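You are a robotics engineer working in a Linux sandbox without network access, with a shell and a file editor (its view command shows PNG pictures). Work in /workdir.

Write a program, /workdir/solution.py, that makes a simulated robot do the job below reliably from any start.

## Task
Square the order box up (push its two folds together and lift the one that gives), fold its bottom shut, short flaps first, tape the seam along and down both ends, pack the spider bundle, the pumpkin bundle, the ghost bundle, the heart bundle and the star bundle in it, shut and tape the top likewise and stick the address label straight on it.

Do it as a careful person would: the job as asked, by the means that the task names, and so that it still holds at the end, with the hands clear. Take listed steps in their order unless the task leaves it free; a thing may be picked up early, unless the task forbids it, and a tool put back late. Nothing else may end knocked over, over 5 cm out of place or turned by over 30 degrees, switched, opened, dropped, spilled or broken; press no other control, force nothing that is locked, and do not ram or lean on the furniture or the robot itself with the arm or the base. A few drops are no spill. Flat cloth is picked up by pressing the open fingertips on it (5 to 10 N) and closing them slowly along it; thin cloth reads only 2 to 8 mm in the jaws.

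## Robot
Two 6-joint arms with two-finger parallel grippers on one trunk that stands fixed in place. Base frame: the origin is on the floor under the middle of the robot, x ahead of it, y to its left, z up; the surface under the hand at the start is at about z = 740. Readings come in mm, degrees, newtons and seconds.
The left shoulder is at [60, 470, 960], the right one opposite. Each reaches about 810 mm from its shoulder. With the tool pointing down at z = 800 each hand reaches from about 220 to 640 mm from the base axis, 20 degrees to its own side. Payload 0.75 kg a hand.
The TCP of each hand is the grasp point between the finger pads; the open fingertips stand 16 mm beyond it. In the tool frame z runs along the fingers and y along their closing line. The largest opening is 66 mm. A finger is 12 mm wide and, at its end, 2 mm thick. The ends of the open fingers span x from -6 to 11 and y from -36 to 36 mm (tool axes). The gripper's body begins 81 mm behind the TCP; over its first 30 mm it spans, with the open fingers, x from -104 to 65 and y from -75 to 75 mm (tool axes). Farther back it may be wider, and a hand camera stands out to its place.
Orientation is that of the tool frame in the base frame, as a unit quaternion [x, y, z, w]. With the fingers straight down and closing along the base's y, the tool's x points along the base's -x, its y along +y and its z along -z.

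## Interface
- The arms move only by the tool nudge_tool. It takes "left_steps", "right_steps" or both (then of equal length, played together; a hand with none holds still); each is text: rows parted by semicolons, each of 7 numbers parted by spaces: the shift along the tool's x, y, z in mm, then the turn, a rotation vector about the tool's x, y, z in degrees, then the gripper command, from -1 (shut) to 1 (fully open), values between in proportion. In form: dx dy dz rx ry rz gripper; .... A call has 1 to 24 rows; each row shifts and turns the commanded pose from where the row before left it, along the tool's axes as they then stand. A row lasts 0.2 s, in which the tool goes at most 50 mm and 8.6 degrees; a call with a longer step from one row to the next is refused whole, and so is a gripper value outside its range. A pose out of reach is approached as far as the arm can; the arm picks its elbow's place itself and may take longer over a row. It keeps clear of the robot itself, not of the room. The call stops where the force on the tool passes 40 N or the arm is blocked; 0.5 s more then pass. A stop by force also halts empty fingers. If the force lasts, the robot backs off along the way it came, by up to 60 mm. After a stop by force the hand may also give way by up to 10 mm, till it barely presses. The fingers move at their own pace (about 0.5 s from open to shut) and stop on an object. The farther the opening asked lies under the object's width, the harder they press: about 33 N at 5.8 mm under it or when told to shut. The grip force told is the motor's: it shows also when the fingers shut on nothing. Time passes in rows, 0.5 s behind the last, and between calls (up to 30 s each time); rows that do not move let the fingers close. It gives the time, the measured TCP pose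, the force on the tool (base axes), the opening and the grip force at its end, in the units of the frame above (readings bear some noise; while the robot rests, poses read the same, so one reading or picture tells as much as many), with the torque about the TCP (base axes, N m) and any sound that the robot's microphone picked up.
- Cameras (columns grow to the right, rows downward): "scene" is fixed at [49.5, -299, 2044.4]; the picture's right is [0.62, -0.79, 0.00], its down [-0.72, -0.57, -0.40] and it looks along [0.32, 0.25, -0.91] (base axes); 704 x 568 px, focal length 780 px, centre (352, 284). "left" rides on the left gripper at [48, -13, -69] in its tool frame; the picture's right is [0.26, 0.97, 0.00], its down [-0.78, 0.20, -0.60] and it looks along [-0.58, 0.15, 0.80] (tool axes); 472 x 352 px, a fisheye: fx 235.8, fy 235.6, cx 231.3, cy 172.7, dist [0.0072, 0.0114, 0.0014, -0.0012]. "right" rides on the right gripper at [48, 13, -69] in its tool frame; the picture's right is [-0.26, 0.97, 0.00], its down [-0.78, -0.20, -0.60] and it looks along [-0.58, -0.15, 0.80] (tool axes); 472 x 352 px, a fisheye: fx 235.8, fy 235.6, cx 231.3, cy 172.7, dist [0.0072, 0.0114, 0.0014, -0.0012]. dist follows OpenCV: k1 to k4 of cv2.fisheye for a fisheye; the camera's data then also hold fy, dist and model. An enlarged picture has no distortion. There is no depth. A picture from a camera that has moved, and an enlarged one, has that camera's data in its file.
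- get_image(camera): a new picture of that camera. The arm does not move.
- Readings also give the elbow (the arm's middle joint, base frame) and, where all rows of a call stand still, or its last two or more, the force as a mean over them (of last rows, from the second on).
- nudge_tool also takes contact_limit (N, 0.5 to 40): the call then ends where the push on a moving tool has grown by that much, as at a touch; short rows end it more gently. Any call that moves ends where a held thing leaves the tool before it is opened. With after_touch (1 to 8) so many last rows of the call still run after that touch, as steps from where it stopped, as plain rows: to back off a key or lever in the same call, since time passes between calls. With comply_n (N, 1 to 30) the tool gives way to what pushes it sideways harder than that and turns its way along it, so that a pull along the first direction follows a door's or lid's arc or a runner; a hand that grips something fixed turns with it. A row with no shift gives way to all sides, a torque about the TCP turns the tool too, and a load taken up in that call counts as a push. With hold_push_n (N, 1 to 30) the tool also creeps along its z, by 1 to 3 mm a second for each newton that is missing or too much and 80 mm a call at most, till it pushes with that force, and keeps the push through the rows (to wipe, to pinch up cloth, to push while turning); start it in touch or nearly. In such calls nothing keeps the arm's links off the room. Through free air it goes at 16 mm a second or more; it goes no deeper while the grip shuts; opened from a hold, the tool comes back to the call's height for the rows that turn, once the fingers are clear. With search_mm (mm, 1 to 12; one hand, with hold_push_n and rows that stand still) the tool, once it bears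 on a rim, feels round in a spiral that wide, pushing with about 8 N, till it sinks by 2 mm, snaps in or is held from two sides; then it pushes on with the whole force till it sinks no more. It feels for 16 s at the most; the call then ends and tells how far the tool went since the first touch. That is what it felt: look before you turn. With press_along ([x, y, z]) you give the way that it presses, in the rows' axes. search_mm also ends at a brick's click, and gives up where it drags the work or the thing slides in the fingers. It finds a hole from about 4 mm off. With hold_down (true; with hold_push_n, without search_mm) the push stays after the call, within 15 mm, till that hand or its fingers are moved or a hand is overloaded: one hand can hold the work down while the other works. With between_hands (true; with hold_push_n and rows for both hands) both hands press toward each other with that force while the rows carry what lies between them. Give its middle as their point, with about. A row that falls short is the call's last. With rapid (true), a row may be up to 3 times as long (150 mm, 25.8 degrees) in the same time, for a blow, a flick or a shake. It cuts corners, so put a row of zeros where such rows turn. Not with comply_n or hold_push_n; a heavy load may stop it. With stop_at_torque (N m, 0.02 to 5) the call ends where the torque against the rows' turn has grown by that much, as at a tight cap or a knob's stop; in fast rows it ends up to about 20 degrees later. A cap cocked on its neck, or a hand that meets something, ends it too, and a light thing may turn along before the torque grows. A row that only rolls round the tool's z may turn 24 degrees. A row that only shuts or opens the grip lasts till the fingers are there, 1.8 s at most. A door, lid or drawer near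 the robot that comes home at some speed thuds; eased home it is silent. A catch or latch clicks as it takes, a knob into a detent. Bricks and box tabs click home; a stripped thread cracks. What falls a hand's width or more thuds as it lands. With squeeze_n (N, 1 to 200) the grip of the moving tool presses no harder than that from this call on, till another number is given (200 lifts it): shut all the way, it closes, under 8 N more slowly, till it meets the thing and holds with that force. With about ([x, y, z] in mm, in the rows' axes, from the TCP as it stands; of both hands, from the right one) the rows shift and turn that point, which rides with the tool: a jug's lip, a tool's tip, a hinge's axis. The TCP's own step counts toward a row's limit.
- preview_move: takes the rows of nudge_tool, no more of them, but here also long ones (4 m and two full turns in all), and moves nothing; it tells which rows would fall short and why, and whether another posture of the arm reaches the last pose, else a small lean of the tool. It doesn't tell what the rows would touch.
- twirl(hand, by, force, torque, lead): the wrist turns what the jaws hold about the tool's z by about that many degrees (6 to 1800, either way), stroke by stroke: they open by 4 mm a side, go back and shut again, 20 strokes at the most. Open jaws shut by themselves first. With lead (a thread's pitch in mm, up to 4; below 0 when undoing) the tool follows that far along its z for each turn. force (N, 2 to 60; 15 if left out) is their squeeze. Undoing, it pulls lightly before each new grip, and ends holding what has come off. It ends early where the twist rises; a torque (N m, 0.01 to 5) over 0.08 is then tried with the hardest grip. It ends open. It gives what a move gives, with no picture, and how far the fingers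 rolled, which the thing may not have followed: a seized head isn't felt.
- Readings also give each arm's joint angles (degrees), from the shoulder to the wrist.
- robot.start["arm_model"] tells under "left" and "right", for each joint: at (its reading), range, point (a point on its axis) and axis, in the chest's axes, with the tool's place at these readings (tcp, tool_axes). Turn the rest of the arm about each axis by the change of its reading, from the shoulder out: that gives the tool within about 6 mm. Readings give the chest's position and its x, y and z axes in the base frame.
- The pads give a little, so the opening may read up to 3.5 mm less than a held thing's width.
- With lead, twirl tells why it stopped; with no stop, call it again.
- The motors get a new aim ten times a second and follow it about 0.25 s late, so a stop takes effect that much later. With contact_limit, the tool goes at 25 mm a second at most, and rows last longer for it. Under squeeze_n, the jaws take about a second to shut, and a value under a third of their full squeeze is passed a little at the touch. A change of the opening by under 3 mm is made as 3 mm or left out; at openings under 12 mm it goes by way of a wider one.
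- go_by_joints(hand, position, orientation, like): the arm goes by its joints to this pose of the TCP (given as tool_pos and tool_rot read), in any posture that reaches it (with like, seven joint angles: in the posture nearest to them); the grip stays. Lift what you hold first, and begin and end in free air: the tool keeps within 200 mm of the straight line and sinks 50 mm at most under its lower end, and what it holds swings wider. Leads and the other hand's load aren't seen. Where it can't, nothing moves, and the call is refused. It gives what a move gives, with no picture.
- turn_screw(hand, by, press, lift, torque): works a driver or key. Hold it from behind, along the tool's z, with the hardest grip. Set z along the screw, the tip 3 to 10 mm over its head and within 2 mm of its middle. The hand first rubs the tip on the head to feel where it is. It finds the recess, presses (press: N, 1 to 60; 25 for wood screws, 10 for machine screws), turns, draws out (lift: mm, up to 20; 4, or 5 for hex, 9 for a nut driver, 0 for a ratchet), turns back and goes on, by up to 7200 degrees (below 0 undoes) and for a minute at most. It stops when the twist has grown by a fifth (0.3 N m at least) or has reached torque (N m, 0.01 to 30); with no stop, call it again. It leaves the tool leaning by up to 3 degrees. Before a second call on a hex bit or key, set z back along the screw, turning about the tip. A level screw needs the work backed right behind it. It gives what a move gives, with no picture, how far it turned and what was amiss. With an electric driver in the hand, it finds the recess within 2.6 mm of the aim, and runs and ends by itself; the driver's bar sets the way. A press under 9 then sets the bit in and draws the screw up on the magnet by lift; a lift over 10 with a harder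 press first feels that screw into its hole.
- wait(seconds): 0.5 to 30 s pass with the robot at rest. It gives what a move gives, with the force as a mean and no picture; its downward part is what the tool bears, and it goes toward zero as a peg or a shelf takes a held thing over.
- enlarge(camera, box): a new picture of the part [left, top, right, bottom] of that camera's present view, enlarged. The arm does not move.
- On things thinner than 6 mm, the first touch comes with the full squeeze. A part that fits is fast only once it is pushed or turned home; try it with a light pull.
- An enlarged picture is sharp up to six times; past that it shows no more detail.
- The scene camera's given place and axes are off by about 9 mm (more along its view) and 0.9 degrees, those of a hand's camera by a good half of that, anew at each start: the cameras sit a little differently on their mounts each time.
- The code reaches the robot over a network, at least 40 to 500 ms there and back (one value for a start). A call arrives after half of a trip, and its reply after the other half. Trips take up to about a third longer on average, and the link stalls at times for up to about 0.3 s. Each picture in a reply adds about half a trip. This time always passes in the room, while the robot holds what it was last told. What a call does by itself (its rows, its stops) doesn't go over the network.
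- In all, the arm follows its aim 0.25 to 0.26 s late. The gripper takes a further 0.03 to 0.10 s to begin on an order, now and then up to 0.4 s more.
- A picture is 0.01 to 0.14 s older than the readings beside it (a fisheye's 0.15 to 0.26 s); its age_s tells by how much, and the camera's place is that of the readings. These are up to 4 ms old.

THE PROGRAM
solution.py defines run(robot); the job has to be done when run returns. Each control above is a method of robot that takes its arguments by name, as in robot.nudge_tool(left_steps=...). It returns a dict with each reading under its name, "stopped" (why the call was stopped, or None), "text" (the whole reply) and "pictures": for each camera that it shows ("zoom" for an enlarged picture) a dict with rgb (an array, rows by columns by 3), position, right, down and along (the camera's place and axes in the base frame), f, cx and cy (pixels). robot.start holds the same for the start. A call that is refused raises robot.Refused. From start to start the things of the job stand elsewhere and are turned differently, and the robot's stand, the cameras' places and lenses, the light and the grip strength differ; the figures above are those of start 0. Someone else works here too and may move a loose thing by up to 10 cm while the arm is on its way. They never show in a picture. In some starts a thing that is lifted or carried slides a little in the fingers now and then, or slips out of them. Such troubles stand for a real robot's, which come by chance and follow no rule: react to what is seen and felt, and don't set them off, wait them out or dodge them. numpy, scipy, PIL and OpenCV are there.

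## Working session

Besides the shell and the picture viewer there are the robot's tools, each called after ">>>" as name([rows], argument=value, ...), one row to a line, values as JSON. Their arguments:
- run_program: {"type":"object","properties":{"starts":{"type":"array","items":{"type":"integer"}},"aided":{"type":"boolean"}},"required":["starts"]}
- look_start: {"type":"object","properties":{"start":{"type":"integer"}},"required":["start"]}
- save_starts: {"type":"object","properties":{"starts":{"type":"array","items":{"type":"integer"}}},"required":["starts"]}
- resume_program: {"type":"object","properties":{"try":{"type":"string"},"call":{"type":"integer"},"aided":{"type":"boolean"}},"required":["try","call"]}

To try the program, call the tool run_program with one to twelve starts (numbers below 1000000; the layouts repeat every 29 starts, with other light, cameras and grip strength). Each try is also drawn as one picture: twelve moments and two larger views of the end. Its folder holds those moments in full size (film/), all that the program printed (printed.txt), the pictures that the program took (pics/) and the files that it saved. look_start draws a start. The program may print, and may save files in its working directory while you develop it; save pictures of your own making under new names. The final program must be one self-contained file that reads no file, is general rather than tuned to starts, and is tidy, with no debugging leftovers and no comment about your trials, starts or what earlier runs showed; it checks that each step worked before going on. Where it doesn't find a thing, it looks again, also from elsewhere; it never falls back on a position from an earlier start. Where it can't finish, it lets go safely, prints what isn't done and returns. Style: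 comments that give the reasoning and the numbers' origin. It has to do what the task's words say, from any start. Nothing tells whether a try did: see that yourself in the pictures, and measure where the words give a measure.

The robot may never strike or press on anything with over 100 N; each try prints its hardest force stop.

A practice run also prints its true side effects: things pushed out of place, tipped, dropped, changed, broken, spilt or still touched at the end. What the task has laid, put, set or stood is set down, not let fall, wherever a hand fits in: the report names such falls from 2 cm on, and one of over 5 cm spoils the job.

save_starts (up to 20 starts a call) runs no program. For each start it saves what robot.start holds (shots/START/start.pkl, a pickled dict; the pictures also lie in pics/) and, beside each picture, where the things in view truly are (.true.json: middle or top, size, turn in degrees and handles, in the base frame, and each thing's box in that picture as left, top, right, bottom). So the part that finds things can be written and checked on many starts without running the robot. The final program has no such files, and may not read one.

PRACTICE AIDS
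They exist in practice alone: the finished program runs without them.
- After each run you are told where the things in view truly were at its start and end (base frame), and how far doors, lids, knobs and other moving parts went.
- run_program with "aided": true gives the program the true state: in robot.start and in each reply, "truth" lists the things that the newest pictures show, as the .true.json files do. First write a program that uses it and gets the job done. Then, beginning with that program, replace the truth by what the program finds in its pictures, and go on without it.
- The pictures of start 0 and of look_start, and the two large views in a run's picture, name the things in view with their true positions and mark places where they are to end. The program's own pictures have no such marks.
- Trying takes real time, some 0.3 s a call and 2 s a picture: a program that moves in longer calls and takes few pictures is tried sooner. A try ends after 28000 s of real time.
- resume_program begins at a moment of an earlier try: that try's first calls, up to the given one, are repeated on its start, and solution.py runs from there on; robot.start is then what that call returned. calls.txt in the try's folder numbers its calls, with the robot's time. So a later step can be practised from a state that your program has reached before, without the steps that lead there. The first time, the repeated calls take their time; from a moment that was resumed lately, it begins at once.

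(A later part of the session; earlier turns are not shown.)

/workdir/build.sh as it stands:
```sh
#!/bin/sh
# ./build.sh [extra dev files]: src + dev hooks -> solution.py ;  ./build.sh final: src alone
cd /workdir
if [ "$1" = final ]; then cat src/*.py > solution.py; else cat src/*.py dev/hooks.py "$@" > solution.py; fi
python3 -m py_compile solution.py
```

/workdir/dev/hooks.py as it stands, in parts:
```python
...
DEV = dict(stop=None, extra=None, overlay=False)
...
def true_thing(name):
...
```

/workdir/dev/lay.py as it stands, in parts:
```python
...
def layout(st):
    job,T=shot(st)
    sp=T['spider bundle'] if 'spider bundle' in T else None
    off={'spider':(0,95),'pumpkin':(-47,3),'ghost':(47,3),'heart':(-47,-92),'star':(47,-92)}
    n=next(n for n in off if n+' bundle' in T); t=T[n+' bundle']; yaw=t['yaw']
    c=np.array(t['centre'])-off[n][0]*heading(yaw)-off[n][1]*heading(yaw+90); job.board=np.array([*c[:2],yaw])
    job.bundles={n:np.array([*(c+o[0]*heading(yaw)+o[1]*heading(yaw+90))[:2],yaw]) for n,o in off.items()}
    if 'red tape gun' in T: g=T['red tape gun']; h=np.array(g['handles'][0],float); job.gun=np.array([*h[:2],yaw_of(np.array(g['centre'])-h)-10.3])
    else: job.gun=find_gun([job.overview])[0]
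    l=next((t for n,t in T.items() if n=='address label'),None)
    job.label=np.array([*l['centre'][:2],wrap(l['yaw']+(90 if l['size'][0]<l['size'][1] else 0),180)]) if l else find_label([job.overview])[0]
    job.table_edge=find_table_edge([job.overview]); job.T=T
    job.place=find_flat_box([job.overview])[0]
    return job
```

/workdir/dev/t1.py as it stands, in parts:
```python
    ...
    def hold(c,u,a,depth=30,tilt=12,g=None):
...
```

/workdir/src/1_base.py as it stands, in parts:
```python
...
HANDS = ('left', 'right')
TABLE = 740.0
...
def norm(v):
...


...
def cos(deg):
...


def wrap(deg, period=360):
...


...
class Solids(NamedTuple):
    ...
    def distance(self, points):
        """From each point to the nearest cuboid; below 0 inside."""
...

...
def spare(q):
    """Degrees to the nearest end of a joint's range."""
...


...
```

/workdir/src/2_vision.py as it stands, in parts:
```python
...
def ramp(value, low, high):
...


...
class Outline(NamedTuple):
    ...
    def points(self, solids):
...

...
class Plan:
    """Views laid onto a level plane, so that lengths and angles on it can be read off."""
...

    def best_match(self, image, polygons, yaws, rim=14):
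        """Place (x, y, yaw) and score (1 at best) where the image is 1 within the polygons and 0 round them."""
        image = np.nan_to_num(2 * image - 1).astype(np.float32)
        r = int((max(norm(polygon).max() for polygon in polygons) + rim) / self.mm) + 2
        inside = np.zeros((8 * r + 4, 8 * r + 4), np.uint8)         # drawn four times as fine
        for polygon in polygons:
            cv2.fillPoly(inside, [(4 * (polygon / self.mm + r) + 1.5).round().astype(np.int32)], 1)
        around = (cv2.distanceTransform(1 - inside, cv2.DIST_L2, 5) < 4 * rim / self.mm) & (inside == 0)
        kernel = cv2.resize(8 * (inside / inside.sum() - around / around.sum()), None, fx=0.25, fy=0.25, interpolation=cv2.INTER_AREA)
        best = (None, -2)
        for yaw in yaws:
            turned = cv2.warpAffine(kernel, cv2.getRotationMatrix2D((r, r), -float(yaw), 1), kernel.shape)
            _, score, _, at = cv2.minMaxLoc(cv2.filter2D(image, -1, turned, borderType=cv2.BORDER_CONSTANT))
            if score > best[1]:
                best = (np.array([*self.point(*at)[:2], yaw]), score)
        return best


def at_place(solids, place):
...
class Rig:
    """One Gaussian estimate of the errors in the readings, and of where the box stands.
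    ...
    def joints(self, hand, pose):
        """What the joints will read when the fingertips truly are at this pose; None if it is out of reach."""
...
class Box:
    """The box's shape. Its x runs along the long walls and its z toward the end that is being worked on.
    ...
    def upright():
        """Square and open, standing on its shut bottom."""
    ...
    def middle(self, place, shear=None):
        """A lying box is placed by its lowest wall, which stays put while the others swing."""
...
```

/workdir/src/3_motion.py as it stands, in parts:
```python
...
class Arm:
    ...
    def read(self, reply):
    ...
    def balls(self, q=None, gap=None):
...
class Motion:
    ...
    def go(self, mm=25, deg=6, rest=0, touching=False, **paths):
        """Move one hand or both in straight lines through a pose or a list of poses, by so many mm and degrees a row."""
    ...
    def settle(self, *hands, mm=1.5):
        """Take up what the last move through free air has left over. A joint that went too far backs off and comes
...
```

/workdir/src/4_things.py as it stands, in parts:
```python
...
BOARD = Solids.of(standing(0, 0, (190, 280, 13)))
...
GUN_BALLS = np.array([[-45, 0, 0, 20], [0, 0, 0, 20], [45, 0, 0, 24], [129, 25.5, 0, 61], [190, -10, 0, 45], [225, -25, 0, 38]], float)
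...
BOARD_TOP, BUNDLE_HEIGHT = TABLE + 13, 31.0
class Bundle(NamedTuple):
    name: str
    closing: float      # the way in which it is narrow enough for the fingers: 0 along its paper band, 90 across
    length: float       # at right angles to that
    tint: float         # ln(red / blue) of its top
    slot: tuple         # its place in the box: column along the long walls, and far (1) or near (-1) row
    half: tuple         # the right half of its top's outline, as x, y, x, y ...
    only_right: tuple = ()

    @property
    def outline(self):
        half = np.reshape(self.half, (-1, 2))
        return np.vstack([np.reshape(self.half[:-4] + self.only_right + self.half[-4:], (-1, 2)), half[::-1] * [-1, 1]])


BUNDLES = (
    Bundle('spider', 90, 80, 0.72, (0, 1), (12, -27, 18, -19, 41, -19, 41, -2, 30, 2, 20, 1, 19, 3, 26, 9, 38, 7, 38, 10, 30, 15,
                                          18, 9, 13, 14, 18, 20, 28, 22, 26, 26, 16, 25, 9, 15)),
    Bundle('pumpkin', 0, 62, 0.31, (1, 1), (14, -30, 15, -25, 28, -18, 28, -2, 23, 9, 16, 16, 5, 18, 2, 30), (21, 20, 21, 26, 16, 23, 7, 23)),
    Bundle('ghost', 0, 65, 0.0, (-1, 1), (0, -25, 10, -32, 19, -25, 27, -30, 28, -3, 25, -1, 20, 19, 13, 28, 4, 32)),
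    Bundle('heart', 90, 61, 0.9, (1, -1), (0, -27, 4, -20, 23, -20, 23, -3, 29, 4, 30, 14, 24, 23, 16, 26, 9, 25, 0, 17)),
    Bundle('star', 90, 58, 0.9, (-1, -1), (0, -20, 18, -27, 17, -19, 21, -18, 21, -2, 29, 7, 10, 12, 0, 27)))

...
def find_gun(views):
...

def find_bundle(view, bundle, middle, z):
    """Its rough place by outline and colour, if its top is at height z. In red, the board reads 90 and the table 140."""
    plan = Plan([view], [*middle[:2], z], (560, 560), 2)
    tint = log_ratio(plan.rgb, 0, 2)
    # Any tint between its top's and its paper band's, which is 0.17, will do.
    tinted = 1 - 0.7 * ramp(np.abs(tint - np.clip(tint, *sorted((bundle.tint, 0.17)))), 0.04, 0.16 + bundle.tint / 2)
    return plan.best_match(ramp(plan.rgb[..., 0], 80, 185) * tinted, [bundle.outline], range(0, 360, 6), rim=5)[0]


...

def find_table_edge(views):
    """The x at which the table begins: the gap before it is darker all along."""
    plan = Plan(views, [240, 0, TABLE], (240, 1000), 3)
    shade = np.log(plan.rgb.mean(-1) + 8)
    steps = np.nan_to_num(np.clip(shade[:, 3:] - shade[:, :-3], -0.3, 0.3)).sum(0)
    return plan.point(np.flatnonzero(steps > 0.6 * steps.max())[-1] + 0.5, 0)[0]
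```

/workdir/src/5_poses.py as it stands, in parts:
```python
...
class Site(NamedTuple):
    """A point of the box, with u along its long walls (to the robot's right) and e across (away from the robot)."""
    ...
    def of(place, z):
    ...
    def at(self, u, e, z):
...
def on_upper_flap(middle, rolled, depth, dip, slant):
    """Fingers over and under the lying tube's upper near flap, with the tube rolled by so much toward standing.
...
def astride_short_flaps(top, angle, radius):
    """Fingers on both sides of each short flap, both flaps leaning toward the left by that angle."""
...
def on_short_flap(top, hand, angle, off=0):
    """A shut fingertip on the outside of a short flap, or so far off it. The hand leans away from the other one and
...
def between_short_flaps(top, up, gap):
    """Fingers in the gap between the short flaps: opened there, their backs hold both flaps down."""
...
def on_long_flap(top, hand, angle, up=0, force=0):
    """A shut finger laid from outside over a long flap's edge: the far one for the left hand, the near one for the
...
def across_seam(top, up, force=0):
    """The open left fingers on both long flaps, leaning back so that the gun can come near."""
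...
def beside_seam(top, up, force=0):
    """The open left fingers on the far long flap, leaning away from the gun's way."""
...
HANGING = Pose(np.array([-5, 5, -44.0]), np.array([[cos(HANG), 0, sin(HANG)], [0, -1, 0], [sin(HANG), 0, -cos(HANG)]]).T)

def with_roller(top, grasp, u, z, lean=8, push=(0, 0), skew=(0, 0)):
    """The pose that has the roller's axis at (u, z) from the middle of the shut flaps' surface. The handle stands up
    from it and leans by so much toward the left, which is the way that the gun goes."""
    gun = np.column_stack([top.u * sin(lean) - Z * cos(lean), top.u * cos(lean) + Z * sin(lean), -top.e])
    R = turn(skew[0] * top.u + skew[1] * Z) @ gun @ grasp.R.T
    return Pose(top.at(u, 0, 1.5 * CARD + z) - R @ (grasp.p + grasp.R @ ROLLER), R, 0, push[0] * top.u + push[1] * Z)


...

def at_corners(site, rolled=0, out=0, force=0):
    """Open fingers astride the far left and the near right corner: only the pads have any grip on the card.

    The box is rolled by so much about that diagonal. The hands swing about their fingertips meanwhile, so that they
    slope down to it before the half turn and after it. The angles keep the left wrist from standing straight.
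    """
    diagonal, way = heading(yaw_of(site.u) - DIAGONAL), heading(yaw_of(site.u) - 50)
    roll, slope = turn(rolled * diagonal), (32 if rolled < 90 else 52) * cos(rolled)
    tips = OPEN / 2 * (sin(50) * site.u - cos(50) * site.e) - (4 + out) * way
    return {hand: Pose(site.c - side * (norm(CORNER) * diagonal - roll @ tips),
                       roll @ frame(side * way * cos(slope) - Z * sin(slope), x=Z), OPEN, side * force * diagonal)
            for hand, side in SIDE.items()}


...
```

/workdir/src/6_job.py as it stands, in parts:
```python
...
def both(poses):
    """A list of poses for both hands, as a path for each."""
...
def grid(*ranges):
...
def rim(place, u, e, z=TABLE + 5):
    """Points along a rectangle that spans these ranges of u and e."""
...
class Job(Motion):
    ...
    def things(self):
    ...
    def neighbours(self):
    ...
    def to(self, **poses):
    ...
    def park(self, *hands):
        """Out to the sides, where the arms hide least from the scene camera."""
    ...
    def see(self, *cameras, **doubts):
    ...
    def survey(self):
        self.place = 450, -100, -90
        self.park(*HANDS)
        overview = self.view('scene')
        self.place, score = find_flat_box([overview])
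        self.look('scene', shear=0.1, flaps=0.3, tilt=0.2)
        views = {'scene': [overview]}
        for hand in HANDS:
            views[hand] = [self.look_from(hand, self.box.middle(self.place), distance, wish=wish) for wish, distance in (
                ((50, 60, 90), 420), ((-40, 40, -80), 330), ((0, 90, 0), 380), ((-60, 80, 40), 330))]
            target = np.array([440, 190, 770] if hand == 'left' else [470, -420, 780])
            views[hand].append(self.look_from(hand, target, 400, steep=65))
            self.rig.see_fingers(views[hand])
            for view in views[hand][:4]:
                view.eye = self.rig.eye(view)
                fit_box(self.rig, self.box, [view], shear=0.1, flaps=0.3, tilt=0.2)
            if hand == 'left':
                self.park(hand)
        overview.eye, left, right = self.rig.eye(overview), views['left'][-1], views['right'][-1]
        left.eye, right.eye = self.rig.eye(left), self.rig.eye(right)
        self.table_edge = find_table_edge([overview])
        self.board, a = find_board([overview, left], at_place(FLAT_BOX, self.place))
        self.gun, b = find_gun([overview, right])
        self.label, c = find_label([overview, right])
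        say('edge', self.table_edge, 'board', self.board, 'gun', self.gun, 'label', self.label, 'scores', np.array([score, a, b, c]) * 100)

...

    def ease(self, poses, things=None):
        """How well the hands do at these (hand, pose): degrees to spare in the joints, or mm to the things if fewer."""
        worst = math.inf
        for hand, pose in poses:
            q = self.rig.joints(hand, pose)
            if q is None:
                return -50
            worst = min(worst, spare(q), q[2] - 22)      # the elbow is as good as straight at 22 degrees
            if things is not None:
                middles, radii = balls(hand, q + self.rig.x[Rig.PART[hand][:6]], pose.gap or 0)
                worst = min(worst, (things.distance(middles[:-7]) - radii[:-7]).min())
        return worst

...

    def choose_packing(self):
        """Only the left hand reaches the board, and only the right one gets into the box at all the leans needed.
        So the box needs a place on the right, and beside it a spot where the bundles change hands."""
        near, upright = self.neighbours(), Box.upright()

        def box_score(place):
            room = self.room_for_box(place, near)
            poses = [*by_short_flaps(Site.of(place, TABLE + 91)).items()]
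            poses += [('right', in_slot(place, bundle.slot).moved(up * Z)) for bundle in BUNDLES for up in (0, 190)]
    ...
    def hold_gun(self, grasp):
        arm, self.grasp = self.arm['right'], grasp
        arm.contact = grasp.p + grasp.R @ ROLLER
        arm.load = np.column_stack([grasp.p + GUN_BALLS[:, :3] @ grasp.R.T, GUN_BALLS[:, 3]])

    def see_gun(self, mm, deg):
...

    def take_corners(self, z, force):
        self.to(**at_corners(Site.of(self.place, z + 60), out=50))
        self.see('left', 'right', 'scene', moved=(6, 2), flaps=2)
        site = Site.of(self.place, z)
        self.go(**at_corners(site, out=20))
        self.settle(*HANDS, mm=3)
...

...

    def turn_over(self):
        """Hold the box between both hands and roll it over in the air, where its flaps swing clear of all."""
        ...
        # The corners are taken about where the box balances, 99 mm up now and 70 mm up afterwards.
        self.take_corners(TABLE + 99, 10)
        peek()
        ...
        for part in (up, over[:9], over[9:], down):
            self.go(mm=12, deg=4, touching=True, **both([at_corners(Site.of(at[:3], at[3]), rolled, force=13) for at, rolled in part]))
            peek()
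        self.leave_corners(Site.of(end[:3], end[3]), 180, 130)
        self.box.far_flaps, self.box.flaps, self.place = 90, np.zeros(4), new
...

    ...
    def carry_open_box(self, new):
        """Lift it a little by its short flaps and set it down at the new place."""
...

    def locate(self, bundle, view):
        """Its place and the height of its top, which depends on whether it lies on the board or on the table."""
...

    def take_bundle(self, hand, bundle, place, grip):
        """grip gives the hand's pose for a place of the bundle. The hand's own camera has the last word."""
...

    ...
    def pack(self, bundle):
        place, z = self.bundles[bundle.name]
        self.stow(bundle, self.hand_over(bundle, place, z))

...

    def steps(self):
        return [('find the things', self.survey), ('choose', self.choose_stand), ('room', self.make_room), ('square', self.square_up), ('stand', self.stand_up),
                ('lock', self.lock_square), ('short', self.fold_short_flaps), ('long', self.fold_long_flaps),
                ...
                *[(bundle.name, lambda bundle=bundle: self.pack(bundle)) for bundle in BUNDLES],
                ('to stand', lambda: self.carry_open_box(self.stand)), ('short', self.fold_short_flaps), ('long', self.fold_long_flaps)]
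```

View /workdir/v/a.png

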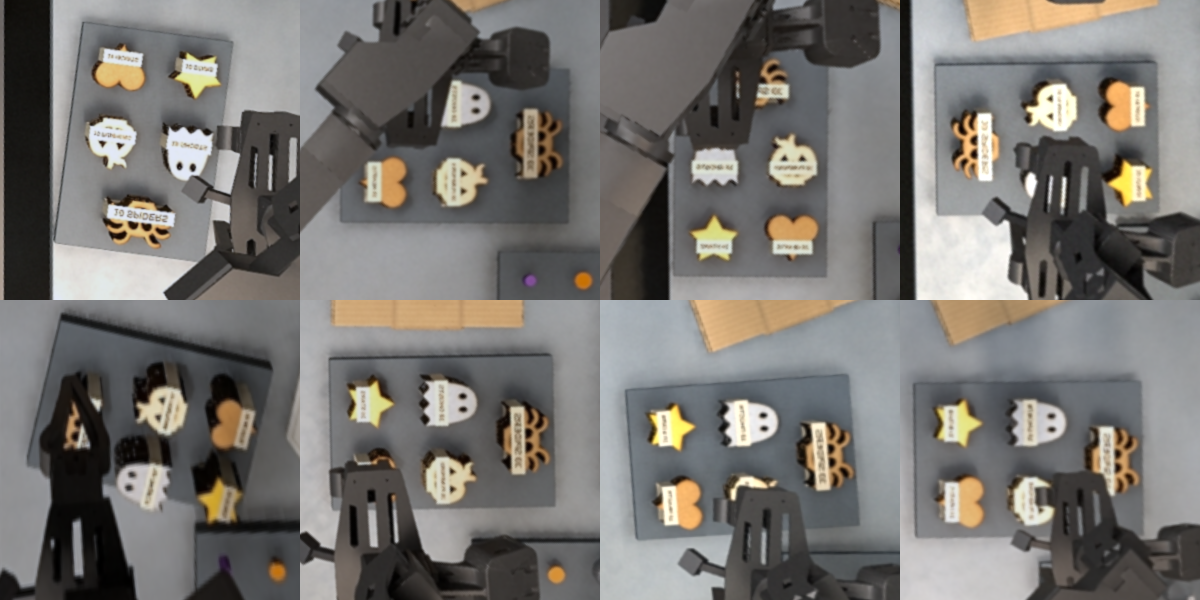

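```bash
cd /workdir; python3 - <<'E'
s=open('src/4_things.py').read()
a=s.index('def find_bundle('); b=s.index('def find_table_edge(')
s=s[:a]+'''def bundle_tops(plan):
    """A bundle's top is the brightest thing within 20 mm, in sun and shadow alike, and most of all in red."""
    red = np.nan_to_num(plan.rgb[..., 0])
    near = np.ones((int(40 / plan.mm),) * 2, np.uint8)
    return ramp(red / (cv2.dilate(cv2.GaussianBlur(red, (0, 0), 2 / plan.mm), near) + 5), 0.45, 0.9)


def find_bundles(views, bundles, middle, z):
    """Rough places of these bundles, if their tops are at height z. They are much alike, so the surest match goes
    first, and its spot is then closed to the others."""
    plan = Plan(views, [*middle[:2], z], (520, 520), 1.3)
    image, found, matches = bundle_tops(plan), {}, {}
    while len(found) < len(bundles):
        for bundle in set(bundles) - set(found) - set(matches):
            matches[bundle] = plan.best_match(image, [bundle.outline], range(0, 360, 5), rim=4, depth=4)
        best = max(matches, key=lambda bundle: matches[bundle][1])
        found[best] = matches[best][0]
        log('find', best.name, matches[best])
        image[norm(plan.points[..., :2] - found[best][:2]) < 30] = 0.5
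        matches = {bundle: match for bundle, match in matches.items() if norm(match[0][:2] - found[best][:2]) > 45}
    return found


def refine_bundle(view, bundle, near, z):
    """Its place from a rough one; None if it is not there."""
    plan = Plan([view], [*near[:2], z], (140, 140), 0.7)
    place, score = plan.best_match(bundle_tops(plan), [bundle.outline], near[2] + np.arange(-20, 21, 2), rim=4, depth=4)
    log('refine', bundle.name, place, '%.2f' % score)
    return place if score > 0.25 and norm(place[:2] - near[:2]) < 25 else None


'''+s[b:]
s=s.replace("    tint: float         # ln(red / blue) of its top\n","")
for t in (" 80, 0.72,"," 62, 0.31,"," 65, 0.0,"," 61, 0.9,"," 58, 0.9,"): s=s.replace(t,t[:4])
open('src/4_things.py','w').write(s)
s=open('src/2_vision.py').read()
s=s.replace('''yaws, rim=14):
        """Place (x, y, yaw) and score (1 at best) where the image is 1 within the polygons and 0 round them."""''','''yaws, rim=14, depth=200):
        """Place (x, y, yaw) and score (1 at best) where the image is 0 on a rim round the polygons, and 1 that deep in."""''')
s=s.replace('''        kernel = cv2.resize(8''','''        inside = inside * (cv2.distanceTransform(inside, cv2.DIST_L2, 5) < 4 * depth / self.mm)
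        kernel = cv2.resize(8''')
open('src/2_vision.py','w').write(s)
s=open('src/6_job.py').read()
a=s.index('    def locate('); b=s.index('    def take_bundle(')
s=s[:a]+'''    def locate_bundles(self, bundles):
        """Their places and the heights of their tops, which depend on whether they lie on the board or on the table."""
        self.park(*HANDS)
        view = self.view('scene', np.array([*self.board[:2], TABLE + 30]))
        for bundle, place in find_bundles([view], bundles, self.board, BOARD_TOP + BUNDLE_HEIGHT).items():
            on_board = at_place(BOARD, self.board).distance(np.array([*place[:2], TABLE + 5])) < 5
            z = (BOARD_TOP if on_board else TABLE) + BUNDLE_HEIGHT
            self.bundles[bundle] = refine_bundle(view, bundle, place, z), z
            log('locate', bundle.name, self.bundles[bundle], true_thing(bundle.name + ' bundle'))

'''+s[b:]
a=s.index("        self.park(*HANDS)\n        view = self.view('scene', np.array([*self.board[:2], TABLE + 30]))\n        self.bundles = {"); b=s.index('    def steps(')
s=s[:a]+"        self.bundles = {}\n        self.locate_bundles(BUNDLES)\n\n"+s[b:]
s=s.replace("self.bundles[bundle.name]","self.bundles[bundle]")
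open('src/6_job.py','w').write(s)
E
cat > dev/b4.py <<'E'
exec(open('/workdir/dev/lay.py').read())
sc={}
def log(*a):
    if a[0]=='find': sc[a[1]]=a[2][1]
for st in range(29):
    job=layout(st); out=[]; v=job.overview; t=time.time()
    F=find_bundles([v],BUNDLES,job.board,784)
    for b in BUNDLES:
        d=F[b]-job.bundles[b.name]; out.append('%s %4.0f %4.0f %.2f'%(b.name[:2],norm(d[:2]),wrap(d[2]),sc[b.name]))
    print('%2d'%st,' | '.join(out))
print(time.time()-t)
E
python3 dev/b4.py
```

```text
 0 sp   12    1 0.57 | pu   13    1 0.66 | gh   12    1 0.76 | he   11    1 0.65 | st   12    1 0.59
 1 sp    3   -2 0.51 | pu    3   -2 0.69 | gh    2   -2 0.64 | he    3   -2 0.69 | st    3   -2 0.68
 2 sp    6    2 0.52 | pu    4   -3 0.60 | gh    5    2 0.63 | he    3    2 0.67 | st    4    2 0.65
 3 sp   17    0 0.54 | pu   19    0 0.68 | gh   19    0 0.69 | he   18    0 0.72 | st   18    0 0.44
 4 sp   14    0 0.53 | pu   15    0 0.69 | gh   15    0 0.49 | he   15    0 0.70 | st   76  -75 0.39
 5 sp    3   -3 0.52 | pu    1   -3 0.66 | gh    2    2 0.72 | he    1    2 0.68 | st    3    2 0.71
 6 sp   21   -1 0.60 | pu   19   -1 0.69 | gh   21   -1 0.72 | he   21   -1 0.70 | st   21   -1 0.72
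 7 sp   14   -2 0.50 | pu   15   -2 0.63 | gh   14   -2 0.64 | he   13    3 0.59 | st   15   -2 0.55
 8 sp   21    1 0.58 | pu   22    1 0.66 | gh   19    1 0.40 | he   21    1 0.71 | st   20    1 0.64
 9 sp   14   -1 0.32 | pu   13   -1 0.69 | gh   14   -1 0.47 | he   12   -1 0.73 | st   15   -1 0.74
10 sp    7    0 0.60 | pu    6    0 0.68 | gh  242  105 0.29 | he    5    0 0.71 | st    8    0 0.71
11 sp   13    0 0.53 | pu   12    0 0.68 | gh   12    0 0.75 | he   14    0 0.71 | st   11    0 0.75
12 sp  160  -14 0.28 | pu    5   -4 0.62 | gh    6    1 0.48 | he    5    1 0.62 | st    7    1 0.46
13 sp   10    1 0.56 | pu   11    1 0.65 | gh    9    1 0.73 | he  101  -24 0.38 | st    9    1 0.70
14 sp    8   -1 0.56 | pu    6   -1 0.68 | gh    8   -1 0.68 | he  142   -1 0.33 | st    7   -1 0.71
15 sp   13   -1 0.55 | pu  148  -66 0.29 | gh   13   -1 0.69 | he   14   -1 0.67 | st   13   -1 0.68
16 sp    9   -3 0.51 | pu   10   -3 0.67 | gh    9    2 0.66 | he   12    2 0.66 | st    9   -3 0.66
17 sp   26   -1 0.55 | pu   22   -1 0.65 | gh   23   -1 0.73 | he   21   -1 0.72 | st   20   -1 0.72
18 sp   14    0 0.48 | pu   15    0 0.66 | gh   91   70 0.29 | he   14    0 0.57 | st   80  140 0.37
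19 sp   10    2 0.54 | pu   11   -3 0.66 | gh  268  -63 0.29 | he   11    2 0.45 | st   63  102 0.36
20 sp   22    1 0.53 | pu   22    1 0.48 | gh   21    1 0.72 | he   21    1 0.65 | st   21    1 0.72
21 sp   15   -2 0.51 | pu   14   -2 0.54 | gh   13   -2 0.69 | he  122  -22 0.42 | st   14   -2 0.68
22 sp   18    0 0.60 | pu   18    0 0.69 | gh   18    0 0.69 | he   18    0 0.70 | st   19    0 0.69
23 sp    7   -1 0.59 | pu    8   -1 0.68 | gh    8   -1 0.69 | he    9   -1 0.71 | st    8   -1 0.70
24 sp    3    2 0.56 | pu    2   -3 0.70 | gh    3    2 0.72 | he    2    2 0.68 | st    3    2 0.71
25 sp    5    0 0.65 | pu    6    0 0.68 | gh    4    0 0.72 | he    3    0 0.69 | st    4    0 0.73
26 sp    5    0 0.34 | pu    6    0 0.56 | gh    6    0 0.65 | he    5    0 0.71 | st    7    0 0.68
27 sp    9   -2 0.49 | pu    5   -2 0.65 | gh    8   -2 0.67 | he    6    3 0.64 | st    6   -2 0.68
28 sp   12    0 0.39 | pu   10    0 0.67 | gh   11    0 0.73 | he   10    0 0.67 | st    9    0 0.74
3.1619601249694824
```

```bash
cd /workdir; python3 - <<'E'
s=open('src/6_job.py').read()
a=s.index('    def ease('); b=s.index('    def choose_packing(')
s=s[:a]+'''    def ease(self, poses, things=None, load=None):
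        """How well the hands do at these (hand, pose): degrees to spare in the joints, or mm to the things if fewer."""
        worst = math.inf
        for hand, pose in poses:
            q = self.rig.joints(hand, pose)
            if q is None:
                return -50
            worst = min(worst, spare(q), q[2] - 22)      # the elbow is as good as straight at 22 degrees
            if things is not None:
                middles, radii = balls(hand, q + self.rig.x[Rig.PART[hand][:6]], pose.gap or 0, load)
                worst = min(worst, (things.distance(middles[:-7]) - radii[:-7]).min())
        return worst

    def room_for_box(self, place, near):
        """How far the standing box would be from its neighbours; its middle also stays well over the table."""
        return min(near.distance(rim(place, (-114, 114), (-79, 79))).min() - 8, (place[0] - self.table_edge - 70) / 2)

    def best_place(self, ease_at, wish, *ranges):
        """The place for the standing box where it has room and the hands do best; of good ones, the nearest to a wish."""
        near, best = self.neighbours(), (-math.inf, None)
        for place in sorted(grid(*ranges), key=lambda place: norm(place - wish)):
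            score, far = min(self.room_for_box(place, near), 14), norm(place - wish) / 30
            if score - far > best[0]:
                best = max(best, (min(score, ease_at(place, near)) - far, place), key=lambda found: found[0])
        say('place', ease_at.__qualname__.split('.')[1], best[1], 'room %.0f ease %.0f' % (self.room_for_box(best[1], near), ease_at(best[1], near)))
        return best[1]

    def choose_stand(self, z):
        """Where to shut flaps that are hinged at height z. The left hand's reach to the far flap is what limits it."""
        def ease_at(place, near):
            top = Site.of(place, z)
            poses = [(hand, on_short_flap(top, hand, angle, off)) for hand in HANDS for angle, off in ((0, 18), (90, 0), (70, 30))]
            poses += [(hand, on_long_flap(top, hand, angle)) for hand in HANDS for angle in (0, 90)]
            poses += [('right', between_short_flaps(top, 100, 33)), *astride_short_flaps(top, 15, 95).items()]
            if z > TABLE + 120:
                poses += [('right', on_upper_flap(Site.of(place, TABLE + 140), 90, -10, -8, 0))]
            return self.ease(poses, near)

        return self.best_place(ease_at, [355, -105, -38], range(310, 421, 10), range(-180, -39, 10), range(-56, -20, 7))

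    def choose_taping(self):
        """Where to tape. The right hand's reach to the left end, with the gun laid back, is what limits it."""
        def ease_at(place, near):
            top = Site.of(place, self.top.c[2])
            gun = [with_roller(top, HANGING, *point) for point in ((150, 30), (140, -52, -6), (-135, 10, 66), (-135, -52, 66), (-215, -10, 20))]
            hands = [('left', beside_seam(top, 0)), ('left', across_seam(top, 0)), *at_corners(top._replace(c=top.at(0, 0, -35)), out=20).items()]
            return min(self.ease([('right', pose) for pose in gun], near, gun_balls(HANGING)), self.ease(hands, near))

        return self.best_place(ease_at, [375, -110, -28], range(325, 436, 10), range(-180, -49, 10), range(-49, -6, 7))

'''+s[b:]
s=s.replace("        arm.load = np.column_stack([grasp.p + GUN_BALLS[:, :3] @ grasp.R.T, GUN_BALLS[:, 3]])\n","        arm.load = gun_balls(grasp)\n")
a=s.index('    def take_corners('); b=s.index('    def turn_over(')
s=s[:a]+'''    def take_corners(self, z, force, slope):
        self.to(**at_corners(Site.of(self.place, z + 60), 50, 0, slope))
        self.see('left', 'right', 'scene', moved=(6, 2), flaps=2)
        site = Site.of(self.place, z)
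        self.go(**at_corners(site, 20, 0, slope))
        self.settle(*HANDS, mm=3)
        self.go(mm=4, touching=True, rest=2, **both([at_corners(site, 0, 0, slope), at_corners(site, 0, force, slope)]))

    def leave_corners(self, site, slope, rolled, up):
        self.go(mm=5, touching=True, **at_corners(site, 5, 0, slope, rolled))
        self.go(mm=12, **both([at_corners(site._replace(c=site.c + rise * Z), 35, 0, slope, rolled) for rise in (5, up)]))

    def slide_box(self, new):
        """Shift the box between both hands, when its flaps are folded and give no hold."""
        if norm((new - self.place) * [1, 1, 2]) < 10:
            return
        z = self.top.c[2] - 35
        self.take_corners(z, 6, 50)
        self.go(mm=6, deg=2, touching=True, **both([at_corners(Site.of(place, z), 0, 6) for place in np.linspace(self.place, new, 4)]))
        self.leave_corners(Site.of(new, z), 50, 0, 90)
        self.place = new
        self.see('left', 'right', 'scene', moved=(15, 6), flaps=4)

'''+s[b:]
s=s.replace("self.take_corners(TABLE + 99, 10)","self.take_corners(TABLE + 99, 10, 32)")
s=s.replace("at_corners(Site.of(at[:3], at[3]), rolled, force=13)","at_corners(Site.of(at[:3], at[3]), 0, 13, 32 if rolled < 90 else 52, rolled)")
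s=s.replace("self.leave_corners(Site.of(end[:3], end[3]), 180, 130)","self.leave_corners(Site.of(end[:3], end[3]), 52, 180, 130)")
s=s.replace("('choose', self.choose_stand)","('choose', lambda: setattr(self, 'stand', self.choose_stand(TABLE + 163.5)))")
s=s.replace("lambda: self.carry_open_box(self.stand)), ('short', self.fold_short_flaps), ('long', self.fold_long_flaps)]","""lambda: self.carry_open_box(self.choose_stand(self.top.c[2]))), ('short', self.fold_short_flaps), ('long', self.fold_long_flaps),
                ('slide', lambda: self.slide_box(self.choose_taping())),
                ('gun', self.take_gun), ('hold', self.hold_flaps), ('t0', self.tape_start), ('t1', self.tape_first), ('t2', self.tape_rest), ('t3', self.tape_end),
                ('cut', self.tape_cut), ('back', self.put_gun_back)]""")
open('src/6_job.py','w').write(s)
s=open('src/5_poses.py').read()
s=s.replace("def at_corners(site, rolled=0, out=0, force=0):","def at_corners(site, out=0, force=0, slope=50, rolled=0):")
s=s.replace("(32 if rolled < 90 else 52) * cos(rolled)","slope * cos(rolled)")
s=s.replace(" The angles keep the left wrist from standing straight.","")
s=s.replace('''def with_roller(''','''def gun_balls(grasp):
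    return np.column_stack([grasp.p + GUN_BALLS[:, :3] @ grasp.R.T, GUN_BALLS[:, 3]])


def with_roller(''')
open('src/5_poses.py','w').write(s)
s=open('dev/lay.py').read()
s=s.replace("    else: job.gun=find_gun([job.overview])[0]\n","    else: job.gun=np.array([job.table_edge+100,job.board[1]-660,0])\n")
s=s.replace("    job.table_edge=find_table_edge([job.overview]); job.T=T\n","    job.T=T\n").replace("    sp=T[","    job.table_edge=find_table_edge([job.overview])\n    sp=T[")
open('dev/lay.py','w').write(s)
E
cat > dev/b6.py <<'E'
exec(open('/workdir/dev/lay.py').read())
def say(*a): print(*a[2:],end=' | ')
for st in range(29):
    job=layout(st); t=time.time(); print('%2d'%st,end=' ')
    job.box=Box.upright()
    for z,far in ((TABLE+163.5,0),(TABLE+91,90)):
        job.box.far_flaps=far; job.choose_stand(z); job.choose_taping()
    print('%.0fs'%(time.time()-t))
E
python3 dev/b6.py | sed 's/\. / /g; s/\.\]/]/g; s/room /r/g; s/ease /e/g'
```

```text
 0 [ 350 -110  -35] r24 e19 | [ 375 -110  -28] r36 e14 | [ 350 -110  -42] r24 e15 | [ 405 -100  -35] r51 e14 | 1s
 1 [ 400 -130  -56] r16 e14 | [ 405 -110  -35] r18 e18 | [ 400 -110  -49] r16 e16 | [ 405 -110  -35] r18 e15 | 1s
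 2 [ 350 -110  -35] r16 e19 | [ 375 -110  -28] r29 e14 | [ 350 -110  -42] r16 e15 | [ 405 -110  -35] r44 e15 | 1s
 3 [ 350 -110  -35] r19 e19 | [ 375 -110  -28] r32 e14 | [ 350 -110  -42] r19 e15 | [ 405 -100  -35] r47 e14 | 1s
 4 [ 360 -110  -35] r15 e18 | [ 375 -110  -28] r23 e14 | [ 360 -110  -42] r15 e17 | [ 405 -110  -35] r38 e15 | 1s
 5 [ 350 -110  -35] r31 e19 | [ 375 -110  -28] r48 e14 | [ 350 -110  -42] r32 e15 | [405 -80 -35] r52 e12 | 2s
 6 [ 360 -110  -35] r14 e18 | [ 375 -110  -28] r21 e14 | [ 360 -110  -42] r14 e17 | [405 -90 -35] r36 e13 | 2s
 7 [ 340 -130  -42] r13 e18 | [ 375 -140  -28] r20 e15 | [ 350 -140  -42] r17 e15 | [ 415 -150  -28] r9 e8 | 2s
 8 [ 340 -160  -56] r14 e11 | [ 375 -150  -28] r20 e16 | [ 330 -160  -49] r15 e14 | [ 415 -150  -28] r19 e8 | 2s
 9 [ 370 -150  -56] r16 e12 | [ 375 -140  -28] r20 e15 | [ 350 -150  -49] r16 e15 | [ 405 -140  -35] r14 e8 | 2s
10 [ 350 -110  -35] r15 e19 | [ 375 -110  -28] r27 e14 | [ 350 -110  -42] r15 e15 | [ 405 -110  -35] r40 e15 | 1s
11 [ 350 -110  -35] r30 e19 | [ 375 -110  -28] r40 e14 | [ 350 -110  -42] r30 e15 | [ 375 -150  -42] r11 e1 | 2s
12 [ 360 -110  -35] r18 e18 | [ 375 -110  -28] r26 e14 | [ 360 -110  -42] r18 e17 | [405 -90 -35] r12 e12 | 2s
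13 [ 400 -130  -56] r17 e14 | [ 395 -110  -35] r15 e22 | [ 400 -110  -49] r17 e16 | [ 405 -100  -35] r20 e14 | 1s
14 [ 400 -130  -56] r14 e14 | [ 405 -110  -35] r17 e18 | [ 400 -110  -49] r14 e16 | [ 405 -110  -35] r17 e15 | 1s
15 [ 350 -110  -35] r16 e19 | [ 375 -110  -28] r29 e14 | [ 350 -110  -42] r16 e15 | [405 -90 -35] r44 e13 | 2s
16 [ 350 -110  -35] r22 e19 | [ 375 -110  -28] r35 e14 | [ 350 -110  -42] r22 e15 | [405 -90 -35] r34 e13 | 2s
17 [ 350 -110  -35] r30 e19 | [ 375 -110  -28] r42 e14 | [ 350 -110  -42] r30 e15 | [405 -90 -35] r22 e12 | 2s
18 [ 350 -110  -35] r31 e19 | [ 375 -110  -28] r54 e14 | [ 350 -110  -42] r32 e15 | [ 405 -100  -35] r69 e15 | 1s
19 [ 350 -110  -35] r19 e19 | [ 375 -110  -28] r32 e14 | [ 350 -110  -42] r19 e15 | [405 -90 -35] r47 e13 | 2s
20 [ 340 -160  -56] r19 e11 | [ 375 -140  -28] r15 e15 | [ 350 -160  -56] r18 e14 | [ 395 -140  -35] r7 e7 | 2s
21 [ 350 -110  -35] r22 e19 | [ 375 -110  -28] r35 e14 | [ 350 -110  -42] r22 e15 | [ 405 -110  -35] r50 e15 | 1s
22 [ 350 -110  -35] r16 e19 | [ 375 -110  -28] r29 e14 | [ 350 -110  -42] r16 e15 | [ 385 -120  -42] r34 e9 | 2s
23 [ 350 -110  -35] r21 e19 | [ 375 -110  -28] r33 e14 | [ 350 -110  -42] r21 e15 | [405 -90 -35] r48 e12 | 2s
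24 [ 350 -110  -35] r26 e19 | [ 375 -110  -28] r33 e14 | [ 350 -110  -42] r22 e15 | [ 405 -110  -35] r29 e15 | 1s
25 [ 350 -110  -35] r31 e19 | [ 375 -110  -28] r47 e14 | [ 350 -110  -42] r32 e15 | [ 365 -150  -42] r11 e-3 | 2s
26 [ 350 -110  -35] r16 e19 | [ 375 -120  -28] r19 e15 | [ 350 -120  -42] r16 e16 | [ 405 -140  -35] r9 e8 | 2s
27 [ 400 -130  -56] r14 e14 | [ 405 -110  -35] r17 e18 | [ 400 -110  -49] r14 e16 | [ 405 -110  -35] r17 e15 | 1s
28 [ 350 -110  -35] r16 e19 | [ 375 -110  -28] r29 e14 | [ 350 -110  -42] r16 e15 | [ 385 -120  -42] r34 e11 | 2s
```

```bash
cd /workdir; cat > dev/s.py <<'E'
DEV['first']=lambda job: vars(job).pop('views',None)
E
./build.sh dev/s.py
```

```text
(no output)
```

>>> resume_program(try="066_start12", call=306, aided=true)

```text
start 12: the program ran to its end; ended at 1088 s after 305 calls; force stops 0; side effects: order carton back top is still touched; tape gun is still touched; order carton front top is still touched; picture: runs/069_start12/film.png
truly, at the start (base frame, mm): order box middle [480.0, -113.0, 742.0], turned -96.0 degrees; spider bundle middle [350.0, 157.0, 769.0], turned 104.0 degrees; order box inside top [440.0, -109.0, 818.0], turned -96.0 degrees; pumpkin bundle middle [450.0, 133.0, 769.0], turned 104.0 degrees; ghost bundle middle [428.0, 224.0, 769.0], turned 104.0 degrees; heart bundle middle [543.0, 155.0, 769.0], turned 104.0 degrees; star bundle middle [520.0, 246.0, 769.0], turned 104.0 degrees; address label middle [610.0, -295.0, 815.0], turned -96.0 degrees; order picking board middle [442.0, 179.0, 747.0], turned 104.0 degrees; order box left bottom flap middle [404.0, -70.0, 748.0], turned to 0.0 degrees (shut 90.0, open 0.0); order box front bottom flap middle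 [396.0, -105.0, 742.0], turned to 0.0 degrees (shut 90.0, open 0.0); order box left wall middle [483.0, -78.0, 748.0], turned to 2.0 degrees (shut 90.0, open 0.0); order box back bottom flap middle [381.0, -254.0, 751.0], turned to 0.0 degrees (shut 90.0, open 0.0); order box right bottom flap middle [382.0, -289.0, 744.0], turned to -0.0 degrees (shut 90.0, open 0.0); order box back wall middle [465.0, -262.0, 751.0], turned to 178.0 degrees (shut 90.0, open 0.0); order box left top flap middle [563.0, -86.0, 748.0], turned to 0.0 degrees (shut 90.0, open 0.0)
truly, at the end (base frame, mm): order box middle [461.0, -13.0, 787.0], turned -40.0 degrees; address label middle [610.0, -295.0, 815.0], turned -96.0 degrees; order box back top flap middle [385.0, -100.0, 837.0], turned to 84.2 degrees (shut 90.0, open 0.0); order box left top flap middle [354.0, -24.0, 829.0], turned to 89.4 degrees (shut 90.0, open 0.0); order box front top flap middle [447.0, -29.0, 865.0], turned to 33.9 degrees (shut 90.0, open 0.0); order box back wall middle [360.0, -129.0, 787.0], turned to 89.5 degrees (shut 90.0, open 0.0); red tape gun middle [469.0, -477.0, 1043.0], turned 2.0 degrees; order box right top flap middle [467.0, -118.0, 830.0], turned to 89.3 degrees (shut 90.0, open 0.0); order box right wall middle [496.0, -144.0, 787.0], turned to 90.5 degrees (shut 90.0, open 0.0); order picking board middle [442.0, 179.0, 747.0], turned 104.0 degrees; label feeder middle [643.0, -298.0, 777.0], turned -96.0 degrees; order leaflet middle [761.0, 33.0, 873.0], turned -77.0 degrees; folded orange t-shirt middle [480.0, -735.0, 771.0], turned -89.0 degrees; folded orange t-shirt middle [490.0, -731.0, 750.0], turned -91.0 degrees
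truly, parts that move: order box left bottom flap turns from 90 (shut) to 0 (open) degrees: 0 at the start, 0 to 89.8 on the way, 89.7 at the end; order box front bottom flap turns from 90 (shut) to 0 (open) degrees: 0 at the start, 0 to 90 on the way, 90 at the end; order box left wall turns from 90 (shut) to 0 (open) degrees: 2 at the start, 2 to 91.3 on the way, 90.5 at the end; order box back bottom flap turns from 90 (shut) to 0 (open) degrees: 0 at the start, 0 to 90 on the way, 90 at the end; order box right bottom flap turns from 90 (shut) to 0 (open) degrees: -0 at the start, -0 to 89.8 on the way, 89.7 at the end; order box back wall turns from 90 (shut) to 0 (open) degrees: 178 at the start, 88.7 to 178 on the way, 89.5 at the end; order box left top flap turns from 90 (shut) to 0 (open) degrees: 0 at the start, -3.6 to 131.7 on the way, 89.4 at the end; order box right top flap turns from 90 (shut) to 0 (open) degrees: 0 at the start, -0.1 to 131.7 on the way, 89.3 at the end
mismatch [ 0.  -0.1  0. ] 518.2
306 resumed /workdir/runs/066_start12/state_306_518.2.pkl
306 packing [ 340. -190. -110.] [440.  20. 180.] 11.25
518 place choose_stand [ 350. -110.  -42.] room 16 ease 16
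579 place choose_taping [405. -90. -35.] room 12 ease 11
611 FAILED hold Trouble('the box does not look as it should') [('run', 1956), ('hold_flaps', 1635), ('see', 1252)]
18@326 19@365 20@404 21@439 22@476 23@518 24@534 25@550 26@579 27@593 28@604
```

```bash
cd /workdir; grep -E 'locate|refine|width|held|stowed|!!|STOP' runs/069_start12/log.txt | sed 's/\[ */[/g; s/  */ /g; s/, None//; s/\.0//g' | cut -c1-130 | head -64 | paste - - ; ./lg 069 52 'to/travel\|settle' 250 | awk '$1>548'
```

```text
325 refine heart [543.8 153.7 103. ] 0.82	325 locate heart (array([543.8, 153.7, 103. ]), 784) ([543, 155, 769], 104, 0)
325 refine star [523.7 246.7 103. ] 0.79	325 locate star (array([523.7, 246.7, 103. ]), 784) ([520, 246, 769], 104, 0)
325 refine pumpkin [453.5 133. 102. ] 0.75	325 locate pumpkin (array([453.5, 133. , 102. ]), 784) ([450, 133, 769], 104, 0)
325 refine spider [352. 157. 103.] 0.74	325 locate spider (array([352., 157., 103.]), 784) ([350, 157, 769], 104, 0)
325 refine ghost [430.7 223.9 105. ] 0.61	325 locate ghost (array([430.7, 223.9, 105. ]), 784) ([428, 224, 769], 104, 0)
329 refine spider [353.4 157.7 103. ] 0.67	333 width 43.9 ([346, 152, 769], 110, 1)
334 held 42.1 ([344, 152, 837], 107, 9)	347 refine spider [451.2 23.5 280. ] 0.63
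351 width 42.1 ([456, 27, 756], -82, 1)	352 held 41.5 ([454, 24, 813], -82, 2)
364 stowed u 5 e 32 z [743, 774] yaw 270 tilt 0	369 refine pumpkin [454.9 133. 102. ] 0.66
373 width 53.7 ([452, 132, 769], 104, 0)	374 held 53.7 ([450, 133, 833], 104, 1)
383 refine pumpkin [439.3 20.7 360. ] 0.50	386 width 54 ([439, 25, 756], 2, 0)
387 held 54 ([436, 22, 816], 2, 1)	403 stowed u 69 e 38 z [747, 778] yaw 0 tilt 0
406 refine ghost [431.4 224.6 103. ] 0.71	411 width 48.1 ([429, 224, 769], 102, 0)
412 held 47.2 ([429, 226, 835], 103, 1)	421 refine ghost [437.9 17.9 360. ] 0.59
424 width 52.6 ([437, 20, 755], 0, 0)	425 held 52.6 ([435, 17, 814], 0, 2)
438 stowed u -73 e 35 z [747, 778] yaw 8 tilt 0	441 refine heart [545.9 153.7 105. ] 0.67
444 width 51.3 ([541, 155, 769], 101, 0)	445 held 51.3 ([538, 157, 831], 101, 1)
454 refine heart [438.6 22.1 86. ] 0.58	460 width 51.3 ([438, 23, 755], 90, 0)
461 held 51.3 ([434, 19, 808], 90, 1)	475 stowed u 69 e -34 z [747, 778] yaw 273 tilt 0
479 refine star [525.8 246.7 103. ] 0.75	484 width 49.9 ([524, 246, 769], 98, 0)
485 held 49.8 ([525, 246, 839], 97, 0)	497 refine star [438.6 22.8 264. ] 0.59
501 width 50.4 ([435, 24, 755], -92, 0)	502 held 50.4 ([433, 22, 816], -92, 1)
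515 !! right hand out of reach, approached as far as the arm can: row 1 (row 1: the arm can't take that pose from this posture; sh	517 stowed u -80 e -29 z [747, 778] yaw 98 tilt 0
549 fit l+r+s ok 153 0.90 s2 [354.1 -115.2 -40.9] shear 89 [0. 76. -1. 76.] | true front [404. -58. 787.] yaw -40.0 tilt 90 b=89 lb=90 lt=80 l=91 rb=90 rt=80 r=91
550 ===== 25 long
555 fit l+r+s ok 212 0.87 s2 [354.2 -115.3 -41. ] shear 89 [-0. 76. 0. 76.] | true front [404. -58. 787.] yaw -40.0 tilt 90 bb=90 b=89 fb=90 lt=80 l=91 rt=80 r=91
556 fold_long_flaps r [356 -113 893] err [-0.6 -0.3 1.9] F [1 1 2] w 33 q [51 25 85 0 70 0]
559 fold_long_flaps r [356 -113 834] err [-0.2 0.5 2.5] F [0 1 2] w 33 q [51 29 90 0 61 0]
560 fold_long_flaps/grip r [356 -113 832] err [-0.2 0.1 0.3] F [1 0 3] w 60 q [51 29 90 1 60 0]
561 fold_long_flaps r [356 -113 817] err [-0.3 0.2 1.2] F [0 1 4] w 57 q [51 31 90 1 58 0]
562 peek front [404. -58. 787.] yaw -40.0 tilt 90 bb=90 b=89 fb=90 lb=90 lt=92 rb=90 rt=91
563 fold_long_flaps l [333 -21 932] err [1.5 -0.9 5. ] F [0 0 2] w 0 q [43 32 104 108 62 -50]
564 fold_long_flaps l [298 -57 896] err [-0.2 1.5 -0.2] F [-2 4 4] w 0 q [50 34 103 111 52 -50]
565 peek front [404. -58. 787.] yaw -40.0 tilt 90 bb=90 b=89 fb=90 ft=40 lb=90 lt=92 rb=90 rt=92
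566 fold_long_flaps/grip r [356 -114 815] err [-0.3 -0.5 -0.9] F [0 2 2] w 33 q [51 31 91 1 58 0]
567 fold_long_flaps r [350 -123 928] err [1.9 0.3 -2.9] F [1 0 -2] w 33 q [51 20 85 0 74 0]
569 fold_long_flaps r [333 -170 927] err [-0.2 -0.3 -0.2] F [1 1 1] w 0 q [24 11 146 125 66 -73]
570 fold_long_flaps r [359 -142 907] err [1.4 -0. 0. ] F [-2 2 19] w 0 q [28 19 139 129 64 -76]
571 peek front [404. -59. 787.] yaw -40.0 tilt 90 bb=90 bt=31 b=89 ft=38 lb=90 lt=86 l=91 rt=86 r=91
572 fold_long_flaps l [282 -67 864] err [-3.4 -12.2 28.2] F [-2 -6 11] w 0 q [57 32 94 64 33 -5] | r [376 -122 860] err [0.2 12.9 24.5] F [-6 5 20] w 0 q [36 16 124 92 27 -32]
573 peek front [404. -61. 787.] yaw -41.0 tilt 90 bt=67 b=89 ft=60 lb=90 lt=88 l=90 rb=90 rt=88 r=90
575 fold_long_flaps l [284 -65 914] err [-1.2 -0.3 -2. ] F [-1 0 -3] w 0 q [56 27 94 65 38 -2] | r [379 -126 911] err [0.3 -0.6 -5.6] F [0 1 -2] w 0 q [34 9 124 83 31 -22]
578 fit l+r+s ok 112 0.90 s2 [353.4 -118.4 -42.1] shear 90 [45. 88. 36. 88.] | true front [404. -62. 787.] yaw -42.0 tilt 90 bt=38 b=90 fb=90 ft=34 lb=90 lt=86 l=90 rb=90 rt=86 r=90
579 ===== 26 slide
579 place choose_taping [405. -90. -35.] room 12 ease 11
584 fit l+r+s ok 208 0.91 s2 [353. -120.2 -42.3] shear 90 [44. 88. 34. 88.] | true front [404. -63. 787.] yaw -42.0 tilt 90 bt=38 b=90 fb=90 ft=34 lb=90 lt=86 l=90 rt=86 r=90
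585 slide_box/take_corners l [328 3 798] err [0.7 -2.3 1.7] F [-2 3 2] w 66 q [50 34 102 65 30 81] | r [379 -246 795] err [0.4 0.2 -1.5] F [-3 -1 2] w 66 q [15 22 127 69 40 47]
586 slide_box/take_corners l [329 -13 796] err [3. 1.8 -0.4] F [-7 19 4] w 66 q [52 36 98 61 29 87] | r [382 -230 796] err [2.4 -3.7 0.3] F [1 -14 0] w 66 q [18 22 126 71 39 49]
587 <lambda>/slide_box l [365 10 795] err [-0.2 -1.1 -0.5] F [-1 5 1] w 66 q [48 35 99 63 27 88] | r [446 -197 796] err [0.9 -5.8 0.4] F [-1 -12 2] w 66 q [19 33 104 58 48 60]
588 slide_box/leave_corners l [364 18 791] err [-0.8 1.2 -4.8] F [2 -3 -3] w 66 q [47 35 101 64 27 86] | r [444 -198 796] err [-1.5 -1.1 -0.5] F [2 1 0] w 66 q [19 33 104 58 48 60]
589 slide_box/leave_corners l [361 46 884] err [-0.7 -0.1 -2. ] F [-1 0 -3] w 66 q [45 21 104 48 35 103] | r [448 -227 883] err [0.1 -1. -3.4] F [-2 0 -2] w 66 q [15 21 103 49 58 71]
592 fit l+r+s ok 213 0.96 s2 [403.6 -92.8 -35.2] shear 90 [41. 88. 34. 88.] | true front [446. -28. 787.] yaw -34.0 tilt 90 bt=38 b=90 ft=34 lt=86 l=90 rt=86 r=90
593 ===== 27 gun
595 take_gun r [389 -489 938] err [-0.1 1.2 2.7] F [4 0 0] w 54 q [-7 -17 133 9 39 160]
596 gun [381.7 -490.4 5.3] ([473.0, -464.0, 769.0], [[381.0, -489.0, 769.0]], 5.0, 0)
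597 take_gun r [412 -485 798] err [-1.8 2.2 -2.5] F [0 0 2] w 54 q [-2 17 120 0 43 170]
601 take_gun r [414 -486 746] err [0.2 1.8 0.7] F [1 0 2] w 54 q [-3 25 120 1 34 170]
602 take_gun/grip r [413 -486 744] err [-0.3 1.5 -0.6] F [-3 0 5] w 22 q [-3 25 120 1 34 170]
603 take_gun r [413 -492 852] err [-0.1 -4.1 -2.9] F [0 1 -6] w 22 q [-3 10 116 0 54 170]
604 take_gun r [414 -498 1060] err [0.3 -10.5 -5.4] F [-2 0 -7] w 22 q [-4 -1 88 0 93 171]
604 ===== 28 hold
608 fit l+s ok 90 1.00 s1 [403.9 -92.5 -35.1] shear 90 [39. 88. 33. 88.] | true front [446. -28. 787.] yaw -34.0 tilt 90 bb=90 bt=38 b=90 fb=90 ft=34 lt=86 rb=90 rt=86 r=90
609 hold_flaps l [387 -78 842] err [-0.6 2.5 3.1] F [2 -12 24] w 66 q [66 43 75 -43 33 62]
611 fit l+s BAD 32 0.25 s2 [403.9 -92.5 -35.1] shear 90 [90. 90. 90. 90.] | true front [461. -13. 787.] yaw -40.0 tilt 90 bt=84 b=90 ft=34 lt=89 rt=89 r=90
611 FAILED hold Trouble('the box does not look as it should') [('run', 1956), ('hold_flaps', 1635), ('see', 1252)]
```

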